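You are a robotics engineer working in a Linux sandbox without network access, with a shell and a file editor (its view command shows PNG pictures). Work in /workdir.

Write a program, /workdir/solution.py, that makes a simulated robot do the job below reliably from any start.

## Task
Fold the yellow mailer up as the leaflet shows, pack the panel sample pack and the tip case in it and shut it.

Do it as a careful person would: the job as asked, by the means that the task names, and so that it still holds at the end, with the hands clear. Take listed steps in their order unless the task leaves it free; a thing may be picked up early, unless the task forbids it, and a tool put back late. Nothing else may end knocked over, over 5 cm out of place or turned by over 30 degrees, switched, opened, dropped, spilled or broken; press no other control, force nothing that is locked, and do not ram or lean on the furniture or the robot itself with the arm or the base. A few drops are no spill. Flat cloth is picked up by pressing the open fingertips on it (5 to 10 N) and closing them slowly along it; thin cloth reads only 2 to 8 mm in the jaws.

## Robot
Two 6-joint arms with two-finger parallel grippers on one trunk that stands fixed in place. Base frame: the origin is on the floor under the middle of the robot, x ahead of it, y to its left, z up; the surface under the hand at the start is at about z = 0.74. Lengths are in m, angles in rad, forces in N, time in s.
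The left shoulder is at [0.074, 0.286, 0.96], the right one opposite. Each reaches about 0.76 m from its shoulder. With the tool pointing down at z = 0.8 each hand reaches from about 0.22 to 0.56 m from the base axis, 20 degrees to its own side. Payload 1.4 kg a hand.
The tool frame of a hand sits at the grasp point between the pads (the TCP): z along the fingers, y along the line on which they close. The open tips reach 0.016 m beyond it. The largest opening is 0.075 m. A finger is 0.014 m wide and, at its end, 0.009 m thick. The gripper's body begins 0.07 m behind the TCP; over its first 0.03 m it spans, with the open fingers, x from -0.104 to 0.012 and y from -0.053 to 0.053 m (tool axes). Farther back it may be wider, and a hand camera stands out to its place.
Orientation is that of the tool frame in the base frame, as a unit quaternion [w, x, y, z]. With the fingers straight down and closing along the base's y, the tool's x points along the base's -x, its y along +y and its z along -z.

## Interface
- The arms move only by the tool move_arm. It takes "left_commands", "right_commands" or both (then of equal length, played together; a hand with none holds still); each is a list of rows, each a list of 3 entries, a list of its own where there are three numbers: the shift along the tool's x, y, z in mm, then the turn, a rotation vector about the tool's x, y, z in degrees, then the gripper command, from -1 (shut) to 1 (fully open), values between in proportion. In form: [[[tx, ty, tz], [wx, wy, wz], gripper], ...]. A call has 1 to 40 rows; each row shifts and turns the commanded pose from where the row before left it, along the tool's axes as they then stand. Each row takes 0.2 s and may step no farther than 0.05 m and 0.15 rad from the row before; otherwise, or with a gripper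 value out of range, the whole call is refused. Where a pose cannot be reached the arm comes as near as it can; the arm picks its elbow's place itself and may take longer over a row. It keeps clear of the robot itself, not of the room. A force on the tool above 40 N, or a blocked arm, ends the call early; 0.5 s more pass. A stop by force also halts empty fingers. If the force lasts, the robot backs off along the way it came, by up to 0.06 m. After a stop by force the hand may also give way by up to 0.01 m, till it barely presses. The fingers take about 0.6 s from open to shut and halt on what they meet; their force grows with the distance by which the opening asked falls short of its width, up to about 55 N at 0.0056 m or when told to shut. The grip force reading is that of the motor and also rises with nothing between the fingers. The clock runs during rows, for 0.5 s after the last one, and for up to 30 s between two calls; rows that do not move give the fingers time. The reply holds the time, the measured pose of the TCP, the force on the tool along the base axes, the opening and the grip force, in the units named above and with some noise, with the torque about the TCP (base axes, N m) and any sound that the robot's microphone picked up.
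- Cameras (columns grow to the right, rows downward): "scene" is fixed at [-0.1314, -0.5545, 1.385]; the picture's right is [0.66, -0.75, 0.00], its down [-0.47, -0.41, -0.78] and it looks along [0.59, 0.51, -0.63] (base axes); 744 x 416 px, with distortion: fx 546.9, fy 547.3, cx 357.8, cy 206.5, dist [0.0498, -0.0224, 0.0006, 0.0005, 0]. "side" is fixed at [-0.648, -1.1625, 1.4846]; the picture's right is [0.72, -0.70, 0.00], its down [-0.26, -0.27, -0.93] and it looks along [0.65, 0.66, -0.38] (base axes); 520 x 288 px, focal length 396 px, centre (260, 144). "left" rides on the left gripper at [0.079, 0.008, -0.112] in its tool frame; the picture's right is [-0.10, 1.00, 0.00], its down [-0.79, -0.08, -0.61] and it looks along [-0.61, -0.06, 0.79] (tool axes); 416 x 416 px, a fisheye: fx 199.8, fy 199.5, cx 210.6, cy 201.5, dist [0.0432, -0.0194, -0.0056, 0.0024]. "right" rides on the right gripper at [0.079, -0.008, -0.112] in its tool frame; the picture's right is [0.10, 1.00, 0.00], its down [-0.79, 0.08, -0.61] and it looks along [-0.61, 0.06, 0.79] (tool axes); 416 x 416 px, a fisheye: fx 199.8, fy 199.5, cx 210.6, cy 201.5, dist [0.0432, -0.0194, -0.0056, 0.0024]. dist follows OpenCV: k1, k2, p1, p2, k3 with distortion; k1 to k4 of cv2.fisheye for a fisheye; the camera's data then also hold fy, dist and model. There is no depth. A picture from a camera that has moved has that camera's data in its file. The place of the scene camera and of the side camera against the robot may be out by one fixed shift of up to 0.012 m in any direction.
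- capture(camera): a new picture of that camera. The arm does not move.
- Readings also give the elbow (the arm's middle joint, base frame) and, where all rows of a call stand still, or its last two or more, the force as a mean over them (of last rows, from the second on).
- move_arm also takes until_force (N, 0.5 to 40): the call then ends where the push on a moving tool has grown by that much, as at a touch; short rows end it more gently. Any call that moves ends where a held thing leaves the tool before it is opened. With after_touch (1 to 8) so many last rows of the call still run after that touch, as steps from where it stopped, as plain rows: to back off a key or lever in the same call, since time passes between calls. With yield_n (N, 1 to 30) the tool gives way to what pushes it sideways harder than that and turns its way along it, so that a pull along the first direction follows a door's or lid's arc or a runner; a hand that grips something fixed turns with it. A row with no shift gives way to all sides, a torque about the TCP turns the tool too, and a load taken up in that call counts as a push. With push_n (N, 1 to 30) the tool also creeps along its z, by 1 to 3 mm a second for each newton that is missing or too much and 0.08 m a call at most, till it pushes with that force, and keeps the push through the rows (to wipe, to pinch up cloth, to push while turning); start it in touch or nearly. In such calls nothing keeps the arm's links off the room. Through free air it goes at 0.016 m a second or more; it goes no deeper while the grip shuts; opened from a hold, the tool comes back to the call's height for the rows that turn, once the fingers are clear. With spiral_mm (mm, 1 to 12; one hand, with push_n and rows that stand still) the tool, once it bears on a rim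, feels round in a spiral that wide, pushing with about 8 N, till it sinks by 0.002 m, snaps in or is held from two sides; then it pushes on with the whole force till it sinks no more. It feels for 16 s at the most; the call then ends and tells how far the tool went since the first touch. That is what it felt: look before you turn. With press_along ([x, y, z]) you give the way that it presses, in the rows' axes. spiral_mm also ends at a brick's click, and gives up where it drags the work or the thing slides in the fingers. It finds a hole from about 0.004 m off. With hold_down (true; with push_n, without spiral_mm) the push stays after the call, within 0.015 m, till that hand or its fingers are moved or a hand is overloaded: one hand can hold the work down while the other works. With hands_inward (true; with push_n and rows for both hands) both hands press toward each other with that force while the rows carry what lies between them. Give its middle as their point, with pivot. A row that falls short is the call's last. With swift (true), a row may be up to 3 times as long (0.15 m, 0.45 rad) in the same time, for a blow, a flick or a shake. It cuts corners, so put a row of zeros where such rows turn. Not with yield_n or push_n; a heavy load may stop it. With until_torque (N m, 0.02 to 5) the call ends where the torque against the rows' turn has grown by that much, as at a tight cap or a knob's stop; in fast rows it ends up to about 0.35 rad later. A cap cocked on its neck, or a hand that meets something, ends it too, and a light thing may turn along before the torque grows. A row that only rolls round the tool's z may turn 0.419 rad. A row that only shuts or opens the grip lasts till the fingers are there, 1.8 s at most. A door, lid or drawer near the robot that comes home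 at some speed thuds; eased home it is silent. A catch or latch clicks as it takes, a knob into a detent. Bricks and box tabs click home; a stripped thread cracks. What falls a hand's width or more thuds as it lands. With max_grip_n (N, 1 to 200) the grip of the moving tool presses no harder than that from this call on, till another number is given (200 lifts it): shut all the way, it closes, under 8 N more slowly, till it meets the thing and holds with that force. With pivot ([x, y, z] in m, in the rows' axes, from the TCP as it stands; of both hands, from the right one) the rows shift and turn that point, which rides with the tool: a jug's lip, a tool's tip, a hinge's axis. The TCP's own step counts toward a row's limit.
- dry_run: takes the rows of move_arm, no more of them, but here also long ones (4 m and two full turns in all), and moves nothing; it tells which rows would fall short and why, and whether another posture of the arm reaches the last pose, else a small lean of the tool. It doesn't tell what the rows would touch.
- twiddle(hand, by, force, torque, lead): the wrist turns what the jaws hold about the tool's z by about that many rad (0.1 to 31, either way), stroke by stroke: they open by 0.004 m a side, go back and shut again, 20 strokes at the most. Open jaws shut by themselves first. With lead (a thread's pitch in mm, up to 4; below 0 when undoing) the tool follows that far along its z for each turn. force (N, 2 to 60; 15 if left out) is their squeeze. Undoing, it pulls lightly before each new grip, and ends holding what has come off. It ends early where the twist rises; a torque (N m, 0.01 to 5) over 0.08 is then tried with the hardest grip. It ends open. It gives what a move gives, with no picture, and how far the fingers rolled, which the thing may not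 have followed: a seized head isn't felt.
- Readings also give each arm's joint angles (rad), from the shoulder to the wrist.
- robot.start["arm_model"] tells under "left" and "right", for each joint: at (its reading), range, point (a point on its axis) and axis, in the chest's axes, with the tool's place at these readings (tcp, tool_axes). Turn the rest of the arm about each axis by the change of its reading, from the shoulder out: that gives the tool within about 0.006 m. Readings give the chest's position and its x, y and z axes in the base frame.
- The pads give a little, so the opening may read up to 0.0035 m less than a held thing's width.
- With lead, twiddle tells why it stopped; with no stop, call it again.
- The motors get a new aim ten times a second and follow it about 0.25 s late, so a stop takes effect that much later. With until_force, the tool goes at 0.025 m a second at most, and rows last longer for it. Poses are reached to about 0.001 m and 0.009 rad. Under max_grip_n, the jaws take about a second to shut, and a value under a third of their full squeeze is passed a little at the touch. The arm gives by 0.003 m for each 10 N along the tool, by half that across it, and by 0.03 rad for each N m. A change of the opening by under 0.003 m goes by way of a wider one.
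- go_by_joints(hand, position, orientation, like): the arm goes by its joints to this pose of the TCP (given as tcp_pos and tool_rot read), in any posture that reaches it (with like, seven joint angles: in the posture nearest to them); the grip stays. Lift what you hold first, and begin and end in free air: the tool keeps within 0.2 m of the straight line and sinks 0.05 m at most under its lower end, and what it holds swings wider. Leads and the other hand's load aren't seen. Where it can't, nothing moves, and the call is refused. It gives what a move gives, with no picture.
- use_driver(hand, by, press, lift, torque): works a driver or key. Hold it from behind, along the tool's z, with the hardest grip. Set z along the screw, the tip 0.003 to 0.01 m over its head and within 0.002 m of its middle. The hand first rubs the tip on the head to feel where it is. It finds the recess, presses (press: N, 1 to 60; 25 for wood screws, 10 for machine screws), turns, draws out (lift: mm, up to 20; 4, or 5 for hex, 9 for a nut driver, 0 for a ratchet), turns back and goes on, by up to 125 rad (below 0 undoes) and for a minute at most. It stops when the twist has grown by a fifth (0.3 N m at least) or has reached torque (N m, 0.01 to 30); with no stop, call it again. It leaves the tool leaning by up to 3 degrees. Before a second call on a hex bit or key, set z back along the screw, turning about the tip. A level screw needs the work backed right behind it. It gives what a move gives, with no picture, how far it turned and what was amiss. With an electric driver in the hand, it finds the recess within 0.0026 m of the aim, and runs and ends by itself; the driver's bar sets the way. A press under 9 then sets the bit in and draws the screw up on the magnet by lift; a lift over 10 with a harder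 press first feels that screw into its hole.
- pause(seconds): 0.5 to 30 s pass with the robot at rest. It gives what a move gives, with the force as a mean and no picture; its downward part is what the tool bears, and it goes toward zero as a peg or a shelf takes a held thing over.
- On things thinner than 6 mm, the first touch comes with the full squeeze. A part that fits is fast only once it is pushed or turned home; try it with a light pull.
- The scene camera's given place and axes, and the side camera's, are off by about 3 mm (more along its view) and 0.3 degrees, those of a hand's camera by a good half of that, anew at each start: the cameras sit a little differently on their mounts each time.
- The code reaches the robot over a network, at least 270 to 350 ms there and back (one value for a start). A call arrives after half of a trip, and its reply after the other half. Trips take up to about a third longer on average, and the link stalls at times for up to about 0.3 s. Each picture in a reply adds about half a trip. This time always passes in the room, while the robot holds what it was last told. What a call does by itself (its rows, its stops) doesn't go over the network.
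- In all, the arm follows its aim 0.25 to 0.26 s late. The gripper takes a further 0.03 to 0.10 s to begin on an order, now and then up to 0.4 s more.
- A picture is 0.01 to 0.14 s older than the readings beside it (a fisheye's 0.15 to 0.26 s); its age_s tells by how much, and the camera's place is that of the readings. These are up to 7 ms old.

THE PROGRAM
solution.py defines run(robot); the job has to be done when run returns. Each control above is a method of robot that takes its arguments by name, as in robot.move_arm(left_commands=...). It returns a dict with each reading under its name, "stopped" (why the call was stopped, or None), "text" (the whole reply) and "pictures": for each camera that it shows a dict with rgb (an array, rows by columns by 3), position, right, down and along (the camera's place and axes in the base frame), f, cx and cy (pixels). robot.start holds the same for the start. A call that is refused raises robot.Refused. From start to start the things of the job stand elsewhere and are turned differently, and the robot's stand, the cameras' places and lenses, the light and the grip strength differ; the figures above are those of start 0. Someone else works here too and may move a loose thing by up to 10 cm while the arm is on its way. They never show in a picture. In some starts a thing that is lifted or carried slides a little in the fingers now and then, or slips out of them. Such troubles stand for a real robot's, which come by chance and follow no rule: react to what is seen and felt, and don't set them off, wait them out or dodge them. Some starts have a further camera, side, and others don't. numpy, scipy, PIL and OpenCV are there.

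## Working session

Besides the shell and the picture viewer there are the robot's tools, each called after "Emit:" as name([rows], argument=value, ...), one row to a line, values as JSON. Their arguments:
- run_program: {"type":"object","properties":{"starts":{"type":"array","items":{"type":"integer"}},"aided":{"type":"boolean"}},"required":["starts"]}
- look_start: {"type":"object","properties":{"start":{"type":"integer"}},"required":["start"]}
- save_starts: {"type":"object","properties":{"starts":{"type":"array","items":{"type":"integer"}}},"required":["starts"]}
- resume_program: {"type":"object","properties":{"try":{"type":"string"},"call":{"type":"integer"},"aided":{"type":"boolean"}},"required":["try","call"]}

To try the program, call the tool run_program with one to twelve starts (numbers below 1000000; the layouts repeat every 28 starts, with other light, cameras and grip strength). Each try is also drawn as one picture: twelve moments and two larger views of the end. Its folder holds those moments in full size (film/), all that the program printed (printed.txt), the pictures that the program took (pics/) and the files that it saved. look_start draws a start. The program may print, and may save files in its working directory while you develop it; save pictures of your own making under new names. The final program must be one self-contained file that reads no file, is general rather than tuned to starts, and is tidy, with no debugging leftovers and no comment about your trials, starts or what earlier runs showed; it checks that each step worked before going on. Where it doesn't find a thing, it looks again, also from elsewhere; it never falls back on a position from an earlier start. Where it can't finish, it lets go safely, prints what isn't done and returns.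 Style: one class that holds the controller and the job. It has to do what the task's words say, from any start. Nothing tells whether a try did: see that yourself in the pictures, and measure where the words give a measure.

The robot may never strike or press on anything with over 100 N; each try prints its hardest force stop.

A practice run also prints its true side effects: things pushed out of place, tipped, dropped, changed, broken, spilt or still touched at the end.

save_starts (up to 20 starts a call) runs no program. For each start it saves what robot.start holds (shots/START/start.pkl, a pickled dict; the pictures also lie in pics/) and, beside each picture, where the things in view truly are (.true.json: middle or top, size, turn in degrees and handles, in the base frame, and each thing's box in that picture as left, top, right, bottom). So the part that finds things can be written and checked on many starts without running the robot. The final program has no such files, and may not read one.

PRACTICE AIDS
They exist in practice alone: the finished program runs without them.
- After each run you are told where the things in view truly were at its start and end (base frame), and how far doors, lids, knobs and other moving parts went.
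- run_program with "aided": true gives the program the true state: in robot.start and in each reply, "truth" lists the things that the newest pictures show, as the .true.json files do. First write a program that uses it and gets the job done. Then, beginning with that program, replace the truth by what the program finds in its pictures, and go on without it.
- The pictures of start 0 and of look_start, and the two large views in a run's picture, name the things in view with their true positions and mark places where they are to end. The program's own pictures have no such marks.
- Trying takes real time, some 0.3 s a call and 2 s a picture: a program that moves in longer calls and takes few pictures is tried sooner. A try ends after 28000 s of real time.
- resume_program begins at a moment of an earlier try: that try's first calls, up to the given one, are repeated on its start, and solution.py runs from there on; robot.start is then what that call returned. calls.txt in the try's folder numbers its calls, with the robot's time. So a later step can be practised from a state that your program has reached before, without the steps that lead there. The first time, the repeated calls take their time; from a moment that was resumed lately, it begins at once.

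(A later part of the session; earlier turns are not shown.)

```bash
cd /workdir && cat src/f_hold.py
```

```text
    # ------------------------------------------------------------------ holding and moving the box

    def note(self, *what):
        pass

    def look(self, side, touched=()):
        return self.match(self.snap(side), touched)

    def watch(self, side, angles=(), shift=3, yaw=2.5):
        """Look again after a touch that has left creases at about these angles: name -> (angle, spread)."""
        for name in self.loose_creases():
            self.loosen(FOLD + INDEX[name], 1.5 if self.angle(name) > 15 else .4)
        for name, (angle, spread) in dict(angles).items():
            self.expect(name, angle, spread)
        self.box_may_have_moved(shift, yaw)
        if self.look(side, list(angles)) > .16:
            raise Mishap("the mailer does not look as it should")

    def vantage(self, side, height, swings=(0,), lean=(0, 0), aside=0, over=None):
        """A pose in reach that is nearly over the box, or over a point of the table, and the room that it has."""
        middle = (apply(self.box(), (0, 40 if self.angle("back") < 30 else 0, 0)) if over is None else over) + UP * height
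        bearing = np.degrees(np.arctan2(*(self.arms[side]["points"][0] - middle)[1::-1]))
        shifts = lattice(np.arange(-100, 201, 20), np.arange(-100, 101, 20), 0).reshape(-1, 3)
        poses = np.vstack([planar(*middle, bearing) @ planar(*shifts.T, 0) @ tool((0, aside, 0), swing, lean) for swing in swings])
        rooms = np.minimum(self.ease(side, poses), self.hand_room(side, poses, 75) - 15)
        best = np.argmax(4 * np.minimum(rooms, 25) - np.tile(np.linalg.norm(shifts, axis=1), len(swings)))
        return poses[best], rooms[best]

    def overlook(self, first=1):
        """With both hands free, see from high up how the box stands, and search the table for it if need be."""
        for side in HAND:
            self.let_go(side)
        for side, pose in [(first, None), (-first, None), *self.viewpoints()]:
            view, room = self.vantage(side, 215, (0, 45, -45)) if pose is None else (pose, 1)
            if room < 0:
                continue
            self.park(-side)
            self.travel(side, view, 75)
            shot, known = self.snap(side), (self.state.copy(), self.cov.copy())
            if pose is not None:
                self.state = self.search(shot, 340, 180)[0]
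            self.box_may_have_moved(5, 3)
            for name in self.loose_creases():
                self.loosen(FOLD + INDEX[name], 4 if self.angle(name) > 15 else 1)
            if self.match(shot, self.loose_creases()) < .08 and shot["card"][self.outline(shot, self.state)].sum() > 1500:
                return
            self.state, self.cov = known
        raise Mishap("the mailer is not in sight")

    def approach(self, side, pose, opening, *creases):
        """Go to a pose near the box, and make sure from there that the box, and these creases, still stand as they did."""
        before = self.box()
        self.travel(side, self.relaxed(side, pose), opening)
        self.watch(side, {name: (self.angle(name), 5) for name in creases}, 1.5, 1)
        if self.apart(before, self.box()) > 30:
            raise Mishap("the mailer has moved")

    def posed(self, angles):
        """The panels' frames with some creases at other angles."""
        state = self.state.copy()
        for name, angle in angles.items():
            state[FOLD + INDEX[name]] = angle
        return self.panel_frames(state)

    def pin(self, side, place, lean, force):
        """Press the card onto the table with shut fingertips, and keep pressing."""
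        self.let_go(side)
        pose = lambda height: self.at((side * place[0], place[1], height), 90 - 90 * side, (side * lean[0], lean[1]))
        self.approach(side, pose(70), 0)
        near = pose(CARD + 5 + np.hypot(*lean) / 7)
        self.move(side, near, step=15)
        self.settle(side, near)
        self.holding[side] = "pin", side
        self.press_down(side, force)
        self.note("pinned", side)

    def clasp(self, side, grip, thinnest=.9, thickest=7):
        """Shut the jaws, and check that they hold card."""
        self.stay(side, 4, 0, max_grip_n=200)
        self.holding[side] = grip
        self.note(grip[0], side)
        if not thinnest < self.width(side) < thickest:
            raise Mishap(f"the {HAND[side]} hand missed the {grip[0]}")

    def grip_poses(self, kind, end, outward=1):
        """Poses in the box frame by which a hand comes to hold one end of the box, with its camera outward (1) or inward (-1)."""
        if kind == "wall":
            y, lean = (-15, 40) if self.angle("tuck") > 30 else (-8, 33)
            return [tool((85 * end, y, z), -90, (0, -lean)) for z in (85, 35)]
        if kind == "upright front":
            start, last = (tool((38 * end, -54 - 24 / np.tan(np.radians(angle)), 24), 90 - 90 * end, (27 * end, angle - 90))
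                           for angle in (np.clip(self.angle("front"), 70, 90), 84))
            return [start @ frame(place=(0, 0, -75)), start, last]
        upright = tool(((56 - 6 * outward) * end, -54, 20), 90 - 90 * end * outward, (8 * end * (outward > 0), 0))
        return [frame(place=(0, -27, z)) @ upright for z in (68, -12)] + [leaning(LOW * (kind == "low front")) @ upright]

    def grip_room(self, side, grip, boxes):
        """How well a grip can be taken with the box at each of the poses."""
        return np.min([self.ease(side, boxes @ pose) for pose in self.grip_poses(*grip)], 0)

    def take(self, side, kind, end=None, outward=1):
        """Have the hand hold the box, by one of its grips."""
        grip = kind, side if end is None else end, outward
        if self.holding.get(side) != grip:
            if kind not in ("ear", "lid") and self.grip_room(side, grip, self.box()) < -12:
                raise Mishap(f"the {kind} is out of the {HAND[side]} hand's reach")
            self.let_go(side)
            if kind != "lid" or -side not in self.holding:
                self.park(-side)
            {"front": self.grip_front, "low front": self.grip_front, "upright front": self.grip_astride, "wall": self.grip_astride,
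             "ear": self.grip_back_ear, "lid": self.grip_lid}[kind](side, grip)

    def let_go(self, side, angles=()):
        """Open the jaws and draw the hand clear of what it holds."""
        if self.holding.get(side, (None,))[0] in ITEMS and self.holds(side):
            self.rise(side, 110)
            self.travel(side, raised(self.holding[side][1], 50))
            return self.set_down(side, raised(self.holding[side][1], 1), 60, 16)
        kind = self.holding.pop(side, (None,))[0]
        if kind in ITEMS:
            self.items.pop(kind, None)
            self.last_seen[kind] = np.r_[self.true_pose(side)[:2, 3], self.state[BOX][2]]
            self.stay(side, 3, 75, max_grip_n=200)
        elif kind == "front":
            self.rebase(side)
            pose, out = self.true_pose(side), -self.box()[:3, 1]
            self.move(side, (pose, 12), (frame(place=out * 6) @ pose, 40), (frame(place=out * 22) @ pose, 72), step=6, slack=30)
            angles = {"front": (48, 11), **dict(angles)}
        elif kind not in (None, "pin"):
            self.stay(side, 3, 34)
        if kind:
            self.rebase(side)
            clear = self.true_pose(side) @ frame(place=(0, 0, -50 if kind in ("lid", "wall") else -62))
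            self.move(side, clear, self.relaxed(side, raised(clear, {"lid": 60, "wall": 30}.get(kind, 20))), step=15, slack=30)
            self.watch(side, angles)

    def grip_front(self, side, grip):
        """Take the half raised front wall from above; it comes into line with the jaws as they close and rise with its edge."""
        def astride(angle, slack):
            cos, sin = polar(angle)
            depth = min(58.4 * (polar(start)[1] + max(sin - polar(max(start, 58))[1], 0)) - 6, 40)
            span = (depth * cos + CARD) / sin
            shift = leaning(lean * (angle - start) / (90 - start)) @ frame(place=(0, span / 2 - 58.4 * cos, 58.4 * sin - depth - 20))
            return self.box() @ shift @ self.grip_poses("front", *grip[1:])[-1], min(span + slack, 75)

        start, lean = min(self.angle("front"), 85), LOW * (grip[0] == "low front")
        self.approach(side, raised(astride(start, 24)[0], 80), astride(start, 24)[1], "front")
        start = min(self.angle("front"), 85)
        self.move(side, astride(start, 24))
        self.settle(side, astride(start, 24)[0], 2)
        self.move(side, astride(start, 10), astride(start, 2))
        self.move(side, *[astride(angle, -1) for angle in np.linspace(start, 90, 13)], astride(90, 0), astride(90, 0), max_grip_n=12)
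        self.note("astride", side)
        self.stay(side, 2, 9)
        self.move(side, self.box() @ self.grip_poses(*grip)[-1], step=4)
        self.clasp(side, grip)
        self.watch(side, {"front": (90 - lean, 4)}, 6)

    def grip_astride(self, side, grip):
        """Take a finished side wall, or the creased front wall, from above."""
        self.approach(side, self.box() @ self.grip_poses(*grip)[0], 36)
        goals = [self.box() @ pose for pose in self.grip_poses(*grip)]
        self.move(side, *goals)
        self.settle(side, goals[-1], 1.2)
        if grip[0] == "wall":
            return self.clasp(side, grip, 4, 14)
        self.clasp(side, grip)
        self.watch(side, {"front": (84, 3)})

    def grip_back_ear(self, side, grip):
        """Take a back ear, bring the back wall upright by it and press the box down."""
        def astride(angle):
            ear = self.posed({"back": angle, "back ear" + END[side]: 90})[INDEX["back ear" + END[side]]]
            return self.at(apply(ear, (side * 117, 84, CARD / 2)), -90, (0, 47 - angle))

        self.approach(side, raised(astride(self.angle("back")) @ frame(place=(0, 0, -50)), 30), 32)
        start = self.angle("back")
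        self.move(side, astride(start) @ frame(place=(0, 0, -50)), astride(start))
        self.settle(side, astride(start), 1.5)
        self.clasp(side, grip)
        self.move(side, *[raised(astride(angle), 2) for angle in np.linspace(start, 85, 3)], step=6)
        self.press_down(side, 6)
        self.watch(side, {"back": (87, 3), "back ear" + END[side]: (90, 2)})
        self.trim_back(side)

    def trim_back(self, side):
        """Have the back wall a little short of upright, where a side flap can pass the lid and go in."""
        for _ in range(3):
            self.note("trim", side)
            if 85 < self.angle("back") < 89.3:
                return
            hinge = self.box() @ frame(place=(0, 54, 0))
            self.rebase(side)
            turned = hinge @ frame(turn((np.radians(86.5 - self.angle("back")), 0, 0))) @ inverse(hinge)
            self.move(side, raised(turned @ self.true_pose(side), 3))
            self.press_down(side, 6)
            self.watch(side, {"back": (87, 2.5)})

    def at_lid(self, side, out, up, inward, lean):
        """Pose of a hand that comes from the side, with its jaws across the lid's plane."""
        lid = self.panel_frames(self.state)[INDEX["lid"]] @ frame(turn((-np.pi / 2, 0, 0)), (0, 113.1, CARD / 2))
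        return self.box() @ lid @ tool((side * out, -inward, up), 90 - 90 * side, (side * lean, 0))

    def grip_lid(self, side, grip):
        """Take the upright lid from the side, over its flat wing."""
        self.approach(side, self.at_lid(side, 120, 125, 0, 62), 36)
        self.move(side, self.at_lid(side, 112, 110, 0, 62), self.at_lid(side, 100, 68, 0, 66), self.at_lid(side, 64, 50, 0, 66))
        self.settle(side, self.at_lid(side, 64, 50, 0, 66), 1.5)
        self.clasp(side, grip)

    def carry(self, side, way):
        """Slide the box, which the hand holds, through places (x, y, z, yaw). If it catches, it forces the jaws open."""
        self.park(-side)
        self.rebase(side)
        hold, places, width = inverse(self.box()) @ self.true_pose(side), np.vstack([self.state[BOX], *way]), self.width(side)
        places[:, 3] = np.unwrap(places[:, 3], period=360)
        places[1:-1] = (places[:-2] + 2 * places[1:-1] + places[2:]) / 4
        goals = [raised(planar(*place), 4) @ hold for place in places] + [planar(*places[-1]) @ hold]
        for first in range(0, len(goals), 3):
            self.move(side, *goals[first:first + 3], step=12)
            if self.width(side) > width + 3:
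                self.tried["blocked"] += 1
                self.move(side, *goals[first:first + 2][::-1], planar(*places[max(first - 1, 0)]) @ hold, step=12)
                self.placed(side, hold)
                raise Mishap("the mailer has caught on something")
        self.placed(side, hold)

    def placed(self, side, hold, angles=()):
        """Take the box's place from the hand that holds it, and check it in a picture."""
        self.set_box(self.true_pose(side) @ inverse(hold))
        self.watch(side, angles, 4)
        self.note("placed", side)
        if self.width(side) < .9:
            raise Mishap("the mailer has slipped out")

    def grips(self):
        """The ways in which the box can be moved as it is now: hand and grip."""
        held = [grip[0] for grip in self.holding.values()]
        if self.locked:
            return [(side, ("wall", side, 1)) for side in self.locked if self.lid_slope() > 70]
        if self.angle("front") > 65 and "front" not in held:
            return [(side, ("upright front", side, 1)) for side in HAND]
        kind = "front" if "front" in held or self.beam_room(self.state[BOX][None])[0] > -2 else "low front"
        return [(side, (kind, end, outward)) for side in HAND for end in HAND for outward in (1, -1)]

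    def bring(self, step, side, favourite=None, load=None):
        """Slide the box to where there is room for a step, if need be by one grip after another and with items put aside."""
        def judge(places):
            away = np.abs(wrap(places[:, 3] + 90))
            costs = 3000 + 10 * away
            if (away < 66).any():
                costs[away < 66] = self.fitness(step, side, places[away < 66], load)[1]
            return costs

        def uncovered(hand, grip, places):
            ease = self.ease(hand, planar(*places.T) @ self.grip_poses("front", *grip[1:])[-1])
            return 40 * np.maximum(12 - self.beam_room(places), 0) + 40 * np.maximum(6 - ease, 0)

        carried = 0
        for _ in range(9):
            if self.tried["search"] < 3:
                self.tried["search"] += not self.find_items()
            cost = judge(self.state[BOX][None])[0]
            plans = [(cost + 25 - 50 * carried, 0, (), [])]
            usable = [(hand, grip) for hand, grip in self.grips() if self.holding.get(hand) == grip or self.grip_room(hand, grip, self.box()) > 0]
            for hand, grip in usable * int(cost > 30):
                price, way = self.route(hand, grip, partial(uncovered, hand, grip) if grip[0] == "low front" else judge)
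                plans += [(price + 25 * (self.holding.get(hand) != grip) + 25 * (hand != favourite), hand, grip, way)] * bool(way)
            price, hand, grip, way = min(plans)
            if cost > 330 and self.grips() and (not usable or usable[0][1][0] == "low front" and price > 400):
                self.shove()
                continue
            needed = [apply(planar(*place), self.footprint(1)) for place in way[2:]]
            needed = np.vstack(needed + [apply(planar(*[self.state[BOX], *way][-1]), self.step_points(step, side, 1))])
            busy = self.distances(np.vstack([needed, apply(self.box(), self.footprint(1))]))
            awkward = [name for name in self.items if self.item_room(needed, *set(ITEMS) - {name}).min() < 5
                       or step == "book" and not self.moves[name] and self.best_grip(name, True, "mailer")[0] < 3 < self.best_grip(name, False)[0]]
            if step != "pack" and any(self.stage(name, busy) for name in awkward):
                continue
            if not way:
                break
            self.take(hand, *grip)
            self.carry(hand, way)
            if grip[0] == "low front":
                self.holding[hand] = "front", *grip[1:]
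                self.turn_front(hand, 90)
            else:
                carried += 1
        self.note("room %s %.0f %s" % (step, self.fitness(step, side, self.state[BOX][None], load)[0][0], self.state[BOX].round()))

    def depths(self):
        """How deep each point of the card lies under something that stands on the table."""
        return -self.mapped(self.clutter, apply(self.box(), self.footprint(1)))

    def pull_out(self):
        """Draw the blank from under the leaflet's stand. The stand comes along, so one hand holds on while the other pushes it back."""
        def strokes(side, *spots):
            bearing = np.degrees(np.arctan2(*(self.arms[side]["points"][0] - edge)[1::-1]))
            poses = np.array([[tool(spot + UP * 13, bearing + swing, lean * polar(bearing)) for spot in spots]
                              for lean in (28, 36, 44, 52) for swing in range(-90, 91, 30)])
            rooms = self.ease(side, poses).min(1)
            best = np.argmax(np.minimum(rooms, 20))
            return rooms[best], side, poses[best]

        if self.angle("front") < 31:
            return self.raise_front()
        flat, free = self.footprint(1), self.cells()[self.clutter > 0]
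        if not self.trapped:
            spot = flat[self.depths() > 10].mean(0) * (1, 1, 0)
            self.trapped = spot, apply(self.box(), spot)
        spot, home = self.trapped
        edge = free[np.linalg.norm(free - home, axis=1).argmin()]
        out, way = edge - home, apply(self.box(), (0, -54, 0)) - apply(self.box(), spot)
        out, way = out / np.linalg.norm(out), way / np.linalg.norm(way)
        side = max(strokes(hand, edge - 14 * out)[:2] for hand in HAND)[1]
        places = self.state[BOX] + np.outer(np.arange(0, 160, 10), (*way, 0))
        reach = {grip: self.grip_room(*grip, planar(*places.T)) for grip in self.grips()}
        held = np.max([rooms for (hand, _), rooms in reach.items() if hand != side], 0)
        count = np.argmax(np.minimum(held, 3) + np.minimum(self.least(self.clutter, places, flat), 8))
        if count:
            hand, grip = max(reach, key=lambda grip: min(reach[grip][:count + 1].min(), 8) + 4 * (grip[0] != side))
            self.take(hand, *grip)
            self.carry(hand, places[1:count + 1])
        hand, grip = max((grip for grip in self.grips() if grip[0] != side),
                         key=lambda grip: self.grip_room(*grip, self.box()) + 99 * (self.holding.get(grip[0]) == grip[1]))
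        self.take(hand, *grip)
        hold, near = inverse(self.box()) @ self.true_pose(hand), edge + 30 * out + apply(self.box(), spot) - home
        above, start, end = strokes(side, near + UP * 50, near, edge - 14 * out)[2]
        self.travel(side, above, 0)
        self.move(side, start)
        self.settle(side, start, 2)
        self.lead[side] = np.zeros(3)
        missed = self.follow(side, end, 6, 35)
        self.note("pushed %.0f" % missed, side)
        self.move(side, blend(end, start, .5), raised(blend(end, start, .5), 60), step=15, slack=30)
        self.trapped = ()
        self.park(side)
        self.placed(hand, hold)

    def turn_front(self, side, *angles):
        """Turn the front wall, which the hand holds, through some angles."""
        self.rebase(side)
        flat = leaning(self.angle("front")) @ inverse(self.box()) @ self.true_pose(side)
        stops = np.r_[self.angle("front"), angles]
        self.move(side, *[self.box() @ leaning(-angle) @ flat for angle in np.linspace(stops[:-1], stops[1:], 7).T.ravel()], step=4)
        self.watch(side, {"front": (angles[-1], 4)}, 5)

    def shove(self):
        """Push the box toward a place where its front wall can be raised, or where it can be taken hold of."""
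        def merit(boxes):
            places = np.c_[boxes[:, :3, 3], heading(boxes)]
            if self.angle("front") < 31:
                reach = self.levers(boxes, [30])[1].max(0)
            else:
                grips = [(hand, (grip[0].replace("low ", ""), *grip[1:])) for hand, grip in self.grips()]
                reach = np.minimum(np.max([self.grip_room(*grip, boxes) for grip in grips], 0), self.beam_room(places) + 10)
            return 4 * np.minimum(reach, 20) + 3 * np.minimum(self.least(self.room(self.cells()), places, self.footprint()), 5)

        for side in HAND:
            self.let_go(side)
        if self.locked:
            rim, middle, gyration, height = (self.edge_owner == 0) & ~self.edge_cut & (self.edge_normal[:, 1] < -.5), 10, 60, 15
        else:
            lying = self.folded(self.panel_frames(self.state), self.edge_owner, self.edge_point)[:, 2] < 5
            rim, middle, gyration, height = lying & self.edge_cut & (self.panel_at(self.edge_point + 25 * self.edge_normal) < 0), 55, 120, 0
        side = self.nudge(self.box(), self.edge_point[rim][::2], self.edge_normal[rim][::2], (0, middle, CARD / 2), gyration, merit, height)
        self.box_may_have_moved(25, 8)
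        self.overlook(side)

    def nudge(self, pose, points, normals, middle, gyration, merit, height=0):
        """Push a thing along the table, at that point of its rim which brings it nearest to a pose of high merit."""
        goals = pose @ planar(*lattice(np.arange(-120, 121, 20), np.arange(-120, 121, 20), 0, np.arange(-45, 46, 15)).reshape(-1, 4).T)
        pushes, arms = -50 * normals, points - middle
        spins = np.cross(arms, pushes)[:, 2] / (gyration ** 2 + (arms ** 2).sum(1))
        ends = pose @ planar(*(points + pushes).T, np.degrees(spins)) @ planar(*(-points).T, 0)
        marks = [(gyration, 0, 0), (-gyration, 0, 0)]
        far = np.linalg.norm(apply(ends, marks)[:, None] - apply(goals, marks), axis=-1).mean(-1)
        values, plans = (merit(goals) - far).max(1) + merit(ends) / 10, []
        points, ways = apply(pose, points * (1, 1, 0)), -normals @ pose[:3, :3].T
        for side in HAND:
            strokes, costs = [], []
            for point, way, value in zip(points, ways, values):
                bearing = np.degrees(np.arctan2(*(self.arms[side]["points"][0] - point)[1::-1]))
                shifts = np.array([frame(place=way * along + UP * up) for along, up in ((-20 - height, 60), (-20 - height, 7), (46, 7))])
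                for lean in [size * way[:2] for size in (7, 18)] + [size * polar(bearing) for size in (25, 42) if height]:
                    strokes += [shifts @ tool(point, facing, lean) for facing in bearing + np.arange(-100, 101, 25)]
                    costs += [np.linalg.norm(lean) / 10 - value] * 9
            strokes = np.array(strokes)
            rooms = self.ease(side, strokes).min(1)
            costs = np.array(costs) - np.minimum(rooms, 15) / 3
            fit = (index for index in np.argsort(costs) if rooms[index] > 2 and self.hand_room(side, strokes[index, 1], 0) > 3)
            plans += [(costs[index], side, strokes[index]) for index in islice(fit, 1)]
        if not plans:
            raise Mishap("no place to push at is in reach")
        _, side, (above, start, end) = min(plans)
        self.park(-side)
        self.travel(side, above, 0)
        self.move(side, start)
        self.settle(side, start)
        self.push(side, 7, 3)
        shift = frame(place=end[:3, 3] - start[:3, 3])
        self.play(side, [(blend(self.command[side], shift @ self.command[side], k / 14), 0) for k in range(1, 15)],
                  push_n=3, press_along=self.downward(side))
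        self.note("nudged", side)
        self.rise(side, 60)
        return side
```

```bash
cd /workdir && cat src/f_zfold.py
```

```text
    # ------------------------------------------------------------------ folding

    def touching(self, name, angles, flat, facing, lean, gap=0.0):
        """Pose of a hand whose shut fingers touch a panel's outer face, with their tip over a point of the flat blank."""
        panel = self.posed(angles)[INDEX[name]]
        pose = tool(apply(panel, (*flat, 0)), facing, lean)
        up, wide, thick = lattice(np.linspace(0, 1, 43), np.linspace(0, 1, 7), (-1, 1)).reshape(-1, 3).T
        fingers = np.c_[-7 - 78 * up + (14 + 83 * up) * wide, thick * (9 + 14 * up), TIP - 84 * up]
        points = apply(inverse(panel) @ pose, fingers)
        family = np.flatnonzero(RIDES[:, INDEX[name]])
        pose[:3, 3] -= panel[:3, 2] * (gap + points[np.isin(self.panel_at(points), family), 2].max())
        return self.box() @ pose

    def levers(self, boxes, rolls=(30, 45)):
        """The ways to lever the front wall up (hand, place along it, facing, roll), and the room of each for each box pose."""
        ways = [(side, x, facing, roll) for side in HAND for x in (-62, -35, 35, 62) for facing in (0, 180) for roll in rolls]
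        return ways, np.array([np.min([self.item_room(apply(boxes, (x, -120, 0))) - 12]
                                      + [self.ease(side, boxes @ tool((x, y, z), facing, (0, lean)))
                                         for y, z, lean in ((-83, 50, 0), (-83, 2, -2), (-65, 22, roll))], 0) for side, x, facing, roll in ways])

    def raise_front(self):
        """Get the front wall off the table, far enough to take hold of it. A way that gains little is less liked the next time."""
        ways, rooms = self.levers(self.box(), (30, 45) if self.angle("back") < 30 else [30])
        if rooms.max() < 4:
            return self.shove()
        merits = [min(room, 12) + way[3] / 3 - abs(way[1]) / 15 - 4 * self.tried[way[:3]] - 100 * (room < 4) for room, way in zip(rooms, ways)]
        way, before = ways[np.argmax(merits)], self.angle("front")
        self.tried[way[:3]] += 1
        self.lever_front(*way)
        self.tried[way[:3]] -= self.angle("front") > before + 5

    def lever_front(self, side, x, facing, roll):
        """Pin the floor with one finger, catch the front wall's edge with the other and roll the hand."""
        out, up = 58.4 * polar(self.angle("front"))
        opening, outer = out + (1 if up < 4 else 5), 1 if facing == 0 else -1
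        pose = lambda gap, z: self.at((x, -54 - out - gap, z), facing, (0, -2), outer * opening / 2)
        self.park(-side)
        self.approach(side, pose(4, 50 + up), opening)
        near = pose(opening - out + .6, 8)
        self.move(side, near)
        self.settle(side, near)
        force = self.touch_down(side, 24 if up < 4 else 15)
        self.stay(side, 7, 0, push_n=force, max_grip_n=6)
        self.note("shut", side, outer * opening / 2)
        pivot = frame(place=(0, -outer * (self.width(side) / 2 + 9), TIP))
        rolled = lambda angle: pivot @ frame(turn((np.radians(-outer * angle), 0, 0))) @ inverse(pivot)
        pace, most = ((5, 17), (2.5, 12), (1.5, 9))[min(self.tried["stiff"], 2)]
        force = np.clip(force + 27 - self.strain(side), 9, most)
        try:
            self.play(side, [(self.command[side] @ rolled(angle), 0) for angle in np.arange(pace, roll + 1, pace)], push_n=force,
                      max_grip_n=min(force, 12 if up < 15 else 7), press_along=(self.downward(side) @ rolled(roll / 3)[:3, :3]).tolist())
            self.wait(1.5)
        except Mishap:
            self.tried["stiff"] += 1
        self.note("roll", side, outer * self.width(side) / 2)
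        start, width, (_, back, lift) = self.command[side], self.width(side), (inverse(self.box()) @ self.true_pose(side))[:3, :3]
        self.play(side, [(start @ frame(place=lift * (8 + 6 * k) + back * min(4 + 4 * k, 10)), min(75, width + 4 * k)) for k in range(6)], max_grip_n=200)
        self.rise(side, 75)
        self.note("lifted", side)
        self.watch(side, {"front": (.5 * (self.angle("front") + roll), 12)}, 7)

    def crease_back(self):
        """One hand pins the back wall while the other, which holds the front wall, shuts the blank like a book."""
        def swung(angle, lean, radius):
            out, up = radius * polar(angle)
            return self.box() @ frame(turn((-np.radians(lean), 0, 0)), (0, 54 - out, up)) @ frame(place=(0, 54, 0)) @ hold

        def swing(start, end, **options):
            goals = [swung(*goal) for goal in np.linspace(start, end, int(np.abs(np.subtract(end, start)).max() / 8) + 2)[1:]]
            self.move(side, *goals, step=8, **options)
            self.note("swing%d" % end[0], side)

        def reached():
            """Where the floor's front crease has got to: how far behind the back one, and how high."""
            return apply(inverse(self.box()) @ self.true_pose(side) @ inverse(hold), (0, -54, 0))[1:] - (54, 0)

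        if self.angle("front") < 31:
            return self.raise_front()
        side = self.better_side("book")
        self.bring("book", side, side)
        self.take(side, "front")
        self.pin(-side, (60, 100), (38, 14), 18)
        self.rebase(side)
        hold, pressing = inverse(self.box()) @ self.true_pose(side), lambda: dict(push_n=9, press_along=self.downward(side))
        try:
            swing((0, 0, 108), (106, 12, 106), slack=30)
            led = 106
            while reached()[0] < 8 and led < 125:
                swing((led, 12, 106), (led + 6, 12, 106), slack=30)
                led += 6
        except Mishap:
            led = np.degrees(np.arctan2(reached()[1], -reached()[0]))
            swing((led, 0, 108), (4, 0, 108), slack=45)
            self.let_go(-side, {"back": (.4 * led, 10)})
            raise
        self.push(side, 3, 7, hold_down=True)
        self.rebase(-side)
        self.move(-side, self.true_pose(-side) @ frame(place=(0, 0, -30)), self.at((-side * 115, 114, 85), 90 + 90 * side, (-side * 34, 4)),
                  self.at((-side * 150, 115, 130), 90 + 90 * side, (-side * 30, -8)))
        del self.holding[-side]
        self.park(-side)
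        self.note("left", side)
        swing((led, 12, 106), (128, 12, 106), **pressing())
        self.rebase(side)
        for led in (134, 140, 144, 148, 152, 156):
            if reached()[1] > 64:
                swing((led - 1, 12, 108), (led, 12, 108))
        self.wait(6)
        self.move(side, swung(120, 6, 118))
        self.rebase(side)
        swing((120, 6, 118), (92, -32, 112))
        self.push(side, 5, 8)
        swing((92, -32, 108), (55, -22, 108), **pressing())
        self.rebase(side)
        swing((55, -22, 108), (30, -10, 108))
        swing((30, -10, 108), (6, 0, 108))
        self.placed(side, hold, {"back": (68, 8), "front": (82, 6)})
        if self.angle("back") > 45:
            self.bring("front", side, side)
            if self.holding.get(side, ("",))[0] == "front":
                upright = self.grip_poses(*self.holding[side])[-1]
                leans = [lean for lean in range(0, 33, 4) if self.ease(side, self.box() @ leaning(-lean) @ upright) > 0]
                self.turn_front(side, *[90 + max(leans, default=0)] * 2, 88)
            self.let_go(side, {"back": (68, 8)})

    def crease_front(self):
        """Bend the front wall far over, so that it springs back no farther than upright."""
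        against = lambda angle, y=-99, gap=0: self.touching("front", {"front": angle}, (side * 55, y), 90 - 90 * side, (side * 30, 0), gap)
        if self.angle("front") < 32:
            return self.raise_front()
        side = self.better_side("book")
        self.bring("front", side)
        self.park(side)
        self.pin(-side, (62, 22), (30, -8), 25)
        self.approach(side, raised(against(self.angle("front"), -112, 8), 60), 0)
        start = self.angle("front")
        self.move(side, against(start, -112, 8))
        self.move(side, against(start + 10, -108), *[against(angle, np.interp(angle, (55, 90), (-108, -99)))
                                                     for angle in (70, 90, 110, 125, 140, 155, 170) if angle > start + 15], step=6)
        self.push(side, 8, 6)
        self.note("over", side)
        self.wait(10)
        self.rebase(side)
        self.move(side, against(120), against(90), against(60, -108, 5), raised(against(60, -108, 5), 60))
        self.watch(side, {"front": (85, 8), "front ear+": (-12, 6), "front ear-": (-12, 6)})
        self.let_go(-side)

    def fold_ear(self, side, wall):
        """While the other hand holds the front wall, bend an ear so far in that it springs back to a right angle."""
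        if self.holding.get(-side, ("",))[0] != "upright front" or self.fitness("ears", side, self.state[BOX][None])[0] < 0:
            self.bring("ears", side, -side)
        self.take(-side, "upright front")
        if wall == "front":
            return self.push_ear(side, wall, 158, 0, ((45, 110, 150), (-12, 0, 14)), 4)
        if self.angle("back ear" + END[side]) < 30:
            self.push_ear(side, wall, 75, -90, ((45, 75), (-15, -22)), .5)
        self.push_ear(side, wall, 158, 0, ((45, 100), (-20, -20)), 4)

    def push_ear(self, side, wall, most, facing, leans, dwell):
        """With shut fingertips, push an ear round to an angle and come away again."""
        ear, start = wall + " ear" + END[side], self.angle(wall)

        def against(angle, gap=0):
            leaning, height = start, 20
            if wall == "back":
                leaning, height = np.interp(angle, (0, 25, 60, 100), (start, 84, 84, start + 2)), np.interp(angle, (45, 90), (28, 18))
            flat = (side * 123, (54 + height) * (1 if wall == "back" else -1))
            return self.touching(ear, {ear: angle, wall: start if gap > 6 else leaning}, flat, 90 + side * (facing - 90),
                                 (side * 43, np.interp(angle, *leans)), gap)

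        beside = lambda angle: frame(place=self.box()[:3, 0] * side * 40) @ against(angle, 10)
        self.approach(side, raised(beside(self.angle(ear)), 70), 0, ear)
        first, rest = self.angle(ear), .58 * most - 2
        self.move(side, beside(first), against(first, 8))
        self.move(side, *[against(angle) for angle in np.arange(most, first + 5, -15)[::-1]], step=6)
        self.note(ear, side)
        self.wait(dwell)
        self.move(side, *[against(angle, 3) for angle in np.arange(most - 20, rest, -20)], against(rest, 7), step=8)
        self.move(side, frame(place=self.box()[:3, 0] * side * 25) @ against(rest, 7))
        self.rise(side, 110)
        self.watch(side, {ear: (rest, 10), wall: (start, 5)})

    def rolled(self, side):
        return self.angle("outer" + END[side]) > 70 and self.angle("top" + END[side]) + self.angle("inner" + END[side]) > 165

    def roll_jaws(self, side, x, z, lean, opening, finger=-1):
        """A hand at a side flap, with the end of the inner (-1) or outer (1) finger's pad at that place."""
        return self.at((side * x, -8, z + 3), -90, (side * lean, -33), -finger * side * opening / 2), opening

    def roll_side(self, side):
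        """Raise a side flap, bend it over the ears, pinch it together and press its tabs into their slots."""
        jaws, names = partial(self.roll_jaws, side), [part + END[side] for part in ("outer", "top", "inner")]
        self.bring("roll", side, -side)
        self.park(side)
        self.take(-side, "wall" if -side in self.locked else "ear")
        self.clicks, curl = 0, self.angle(names[1]) + self.angle(names[2])
        if self.rolled(side):
            self.approach(side, jaws(89, 85, 0, 36, 1)[0], 36, *names)
        else:
            (self.raise_curled if curl > 80 else self.raise_flap)(side)
            self.move(side, jaws(90, 50, 35, 34, 1), jaws(89, 44, 20, 42, 1), step=4)
            self.note("over", side, -side * self.width(side) / 2)
            self.move(side, jaws(89, 36, 6, 38, 1), step=4)
        for _ in range(4):
            self.pinch_side(side)
            if self.rolled(side):
                self.seat_side(side)
            if side in self.locked or not self.rolled(side):
                return
            self.move(side, jaws(89, 85, 0, 36, 1))
            self.move(side, jaws(89, 36, 0, 36, 1))

    def raise_flap(self, side):
        """Tip the box to get the fingers under a side flap's edge, raise the flap and bend its upper part inward."""
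        def under(angle, deep, gap=0.0):
            x, z = (88.2, 0) + 122.8 * polar(angle) - deep * polar(50) + (9 + deep / 6) * polar(-40)
            return jaws(x + gap, z + 2, 40, 0)

        jaws, outer = partial(self.roll_jaws, side), self.angle("outer" + END[side])
        start = max(outer, 20)
        if start > 55 or self.angle("top" + END[side]) + self.angle("inner" + END[side]) > 40:
            self.approach(side, raised(jaws(150, 86, 38, 44)[0], 30), 44)
            self.press_down(-side, 6)
            self.move(side, jaws(150, 86, 38, 44))
        else:
            self.approach(side, raised(under(start, 30, 30)[0], 80), 0)
            self.rebase(-side)
            hold, edge = raised(self.true_pose(-side), 6), self.box() @ frame(place=(-side * 88.2, 0, 0))
            self.move(-side, hold, edge @ frame(turn((0, np.radians(-side * 11 * (outer < 18)), 0))) @ inverse(edge) @ hold)
            self.move(side, under(start, 30, 30), under(start, 30))
            self.move(-side, hold)
            self.press_down(-side, 6)
            self.move(side, *[under(*goal) for goal in ((30, 27), (40, 24), (48, 22), (57, 20)) if goal[0] > start], jaws(139, 85, 40, 0), step=6)
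            self.note("raised", side)
        self.move(side, jaws(121, 86, 40, 20 + self.opening[side] / 2), jaws(104, 84, 36, 48), jaws(92, 82, 32, 60), step=6)
        self.note("upright", side, side * self.width(side) / 2)
        self.move(side, jaws(76, 79, 35, 58), jaws(64, 73, 35, 48), step=4)

    def raise_curled(self, side):
        """Bring a side flap that has come unrolled upright again, with the outer finger under its curl."""
        def behind(angle, opening, gap=0.0):
            x, z = (88.2, 1.4) + 61 * polar(angle) - min(4 + angle / 5, 12) * polar(55) + (9 if opening == 0 else 0) * polar(-35)
            return self.roll_jaws(side, x + gap, max(z, 5), 35, opening, 1)

        start = min(self.angle("outer" + END[side]), 85)
        opening = 72 * (start > 35)
        self.approach(side, raised(behind(start, opening, 15)[0], 75), opening)
        self.press_down(-side, 6)
        self.move(side, behind(start, opening, 15))
        self.move(side, *[behind(angle, opening) for angle in np.linspace(start, 90, 6)], step=5)
        self.note("curled", side)
        if not opening:
            self.wait(4)
            self.move(side, behind(70, 0), behind(45, 0, 5), behind(35, 0, 15))
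            self.rise(side, 100)
            raise Mishap("the side flap had come down")

    def pinch_side(self, side):
        """Pinch a rolled side wall together, and draw it downward while letting go."""
        jaws = partial(self.roll_jaws, side)
        self.move(side, jaws(89, 22, 0, 34, 1), jaws(89, 14, 0, 32, 1), step=3)
        self.rebase(side)
        self.move(side, jaws(89.5, 13, 0, 20, 1), jaws(89.5, 13, 0, 10, 1), step=1.5, max_grip_n=200)
        self.stay(side, 8, 0)
        self.note("pinched", side)
        self.move(side, *[(jaws(89.5, z, 0, 10, 1)[0], opening) for z, opening in ((6, 0), (5, 5), (-1, 10), (8, 14))], step=1)
        self.move(side, jaws(89.5, 13, 0, 28, 1), step=1.5)
        self.rise(side, 85)
        self.watch(side, {"outer" + END[side]: (90, 3), "top" + END[side]: (78, 8), "inner" + END[side]: (102, 8)}, 5)

    def seat_side(self, side):
        """Press on a rolled side wall; it is locked once its tabs have clicked into the slots."""
        above = lambda z: self.at((side * 82.5, -8, z), -90, (0, -33))
        self.move(side, (above(85), 0), above(71))
        self.settle(side, above(71))
        self.touch_down(side, 18)
        self.note("seated", side)
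        self.rise(side, 85)
        if self.clicks:
            self.locked.add(side)
            for name in ("front", "back", "front ear" + END[side], "back ear" + END[side]):
                self.expect(name, 90, 2)
        top, spread = (88, 3) if self.clicks else (74, 8)
        self.watch(side, {"outer" + END[side]: (90, 2), "top" + END[side]: (top, spread), "inner" + END[side]: (180 - top, spread)})

    def fold_wing(self, side):
        """Push a wing round with one finger of the open hand, then pinch it against the lid."""
        lean = 66 if self.angle("tuck") > 30 else 55

        def front_pad(out, inward, opening=48):
            return self.at_lid(side, out, 44, inward - opening / 2, lean), opening

        self.bring("wing" if lean < 60 else "last wing", side, -side)
        self.take(-side, "wall")
        self.let_go(side)
        self.approach(side, raised(front_pad(115, -32)[0], 60), 48)
        self.move(side, front_pad(115, -30), front_pad(112, -22))
        self.move(side, front_pad(112, 26), front_pad(98, 36), front_pad(77, 35), step=6)
        self.note("wing90", side)
        self.move(side, front_pad(64, 28), front_pad(54, 21), step=6)
        self.move(side, front_pad(54, 10, 14), front_pad(54, 4, 1.5), step=3)
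        self.wait(1)
        self.note("pinched", side)
        rest = (96, 8) if self.width(side) > 3.3 else (50, 20)
        self.move(side, front_pad(54, 12, 20), step=3)
        self.rebase(side)
        self.move(side, front_pad(57, 24, 42), front_pad(65, 34, 52), front_pad(85, 38, 56), front_pad(112, 38, 56), step=6)
        self.rise(side, 150)
        self.watch(side, {"wing" + END[side]: rest, "lid": (self.angle("lid"), 4)})

    def fold_tuck(self, side=1):
        """While the other hand holds the lid, bend the tuck flap forward as far as the folded wing lets it go."""
        against = lambda angle, reach=256, gap=0: self.touching("tuck", {"tuck": angle}, (0, reach), -90,
                                                                (side * 15, np.interp(angle, (0, 60, 112), (-8, -5, -22))), gap)
        beside = lambda pose: frame(place=self.box()[:3, 0] * side * 120) @ pose
        self.bring("tuck", side)
        self.take(-side, "lid")
        self.let_go(side)
        self.approach(side, beside(against(0, 250, 10)), 0)
        self.move(side, beside(against(0, 250, 10)), against(0, 250, 10))
        self.lead[side], held = np.zeros(3), inverse(self.true_pose(-side))
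        given = lambda: self.true_pose(-side) @ held
        for angle, kept in ((22, 1), (42, 1), (60, .8), (78, .55), (95, .3), (112, .3)):
            self.lead[side][:2] *= kept
            missed = self.follow(side, against(angle), 4, 45, given)
            self.note("t%d miss%.0f lead%s" % (angle, missed, (self.box()[:3, :3].T @ self.lead[side]).round()), side)
            if missed > 14:
                break
        self.wait(3)
        lid = given() @ self.box() @ self.panel_frames(self.state)[INDEX["lid"]]
        _, ahead, inward = apply(inverse(lid) @ self.true_pose(side), [(x, y, TIP) for x in (-7, 7) for y in (-9, 9)]).T
        rest = .56 * min(np.degrees(np.arctan2(inward, ahead - 217.6)).max(), angle + 8) - 2
        self.note("reached %.0f" % ((rest + 2) / .56))
        self.move(side, *[against(back, 256, 3) for back in np.arange(angle - 20, rest, -20)], against(rest - 10, 256, 10), step=8)
        self.move(side, beside(against(rest - 10, 256, 10)))
        self.box_may_have_moved(6, 4)
        self.let_go(-side, {"tuck": (rest, 6)})
        self.watch(side, {"tuck": (rest, 7), "lid": (self.angle("lid"), 3)})

    def lid_slope(self):
        return 180 - self.angle("back") - self.angle("lid")

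    def lid_jaws(self, side, place, pitch, opening):
        """Jaws across the lid's front edge, with the rear finger at a place."""
        tilted = frame(turn((np.radians(pitch), 0, 0)), place)
        return self.box() @ tilted @ tool((0, -opening / 2, 3), 90 - 90 * side, (side * 25, 0)), opening

    def shut_lid(self, side=1):
        """Astride the lid's front edge, one finger swings the lid down while the other keeps the tuck pushed in."""
        def spots(slope, tuck, ahead, behind):
            back = np.interp(slope, (88, 95), (87.5, 85))
            frames = self.posed({"back": back, "lid": 180 - back - slope, "tuck": tuck})
            return apply(frames[INDEX["tuck"]], (0, 217.6 + ahead, 0)), apply(frames[INDEX["lid"]], (0, 217.6 - behind, 0))

        def vee(slope, tuck, ahead, behind):
            front, rear = spots(slope, tuck, ahead, behind)
            return self.lid_jaws(side, rear, np.degrees(np.arctan2(rear[2] - front[2], rear[1] - front[1])), np.linalg.norm(front - rear))

        on_lid = lambda slope, opening: self.lid_jaws(side, spots(slope, 90, 0, 30)[1], 2, opening)
        over = lambda height: self.lid_jaws(side, spots(self.lid_slope(), 90, 0, 0)[1] + (0, 13, height), 0, 46)
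        self.bring("shut", side)
        self.park(-side)
        self.let_go(side)
        self.approach(side, frame(place=self.box()[:3, 0] * side * 110) @ over(45)[0], 46)
        slope = self.lid_slope()
        if slope > 70:
            self.move(side, over(45), over(25))
            self.settle(side, over(25)[0], 1.5)
            self.move(side, over(-7), step=4)
        else:
            astride, opening = vee(slope, self.angle("tuck"), 32, 24)
            self.move(side, over(45), (astride @ frame(place=(0, 0, -20)), opening))
            self.settle(side, astride @ frame(place=(0, 0, -20)), 1.5)
            self.move(side, astride, vee(slope, 90, 30, 22), vee(slope, 112, 30, 22), step=4)
        self.note("astride", side)
        self.move(side, *[vee(*spot) for spot in ((88, 100, 30, 9), (75, 106, 30, 13), (60, 110, 30, 18), (48, 112, 30, 22))
                          if spot[0] < slope + 5], step=4)
        self.note("e48", side)
        self.lead[side] = np.zeros(3)
        self.follow(side, vee(36, 116, 30, 24), 2, 12)
        self.note("e36", side)
        self.follow(side, vee(25, 114, 30, 24), 3, 12)
        self.note("e25", side)
        self.move(side, vee(16, 102, 16, 30), step=3)
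        self.note("e16", side)
        self.move(side, on_lid(12, 48), on_lid(10, 62), on_lid(3, 62), step=4)
        self.touch_down(side, 14)
        self.note("pressed", side)
        self.rise(side, 130)
        self.watch(side, {"back": (84, 2), "lid": (85, 10), "tuck": (95, 10)}, 6, 4)
        self.overlook(side)
```

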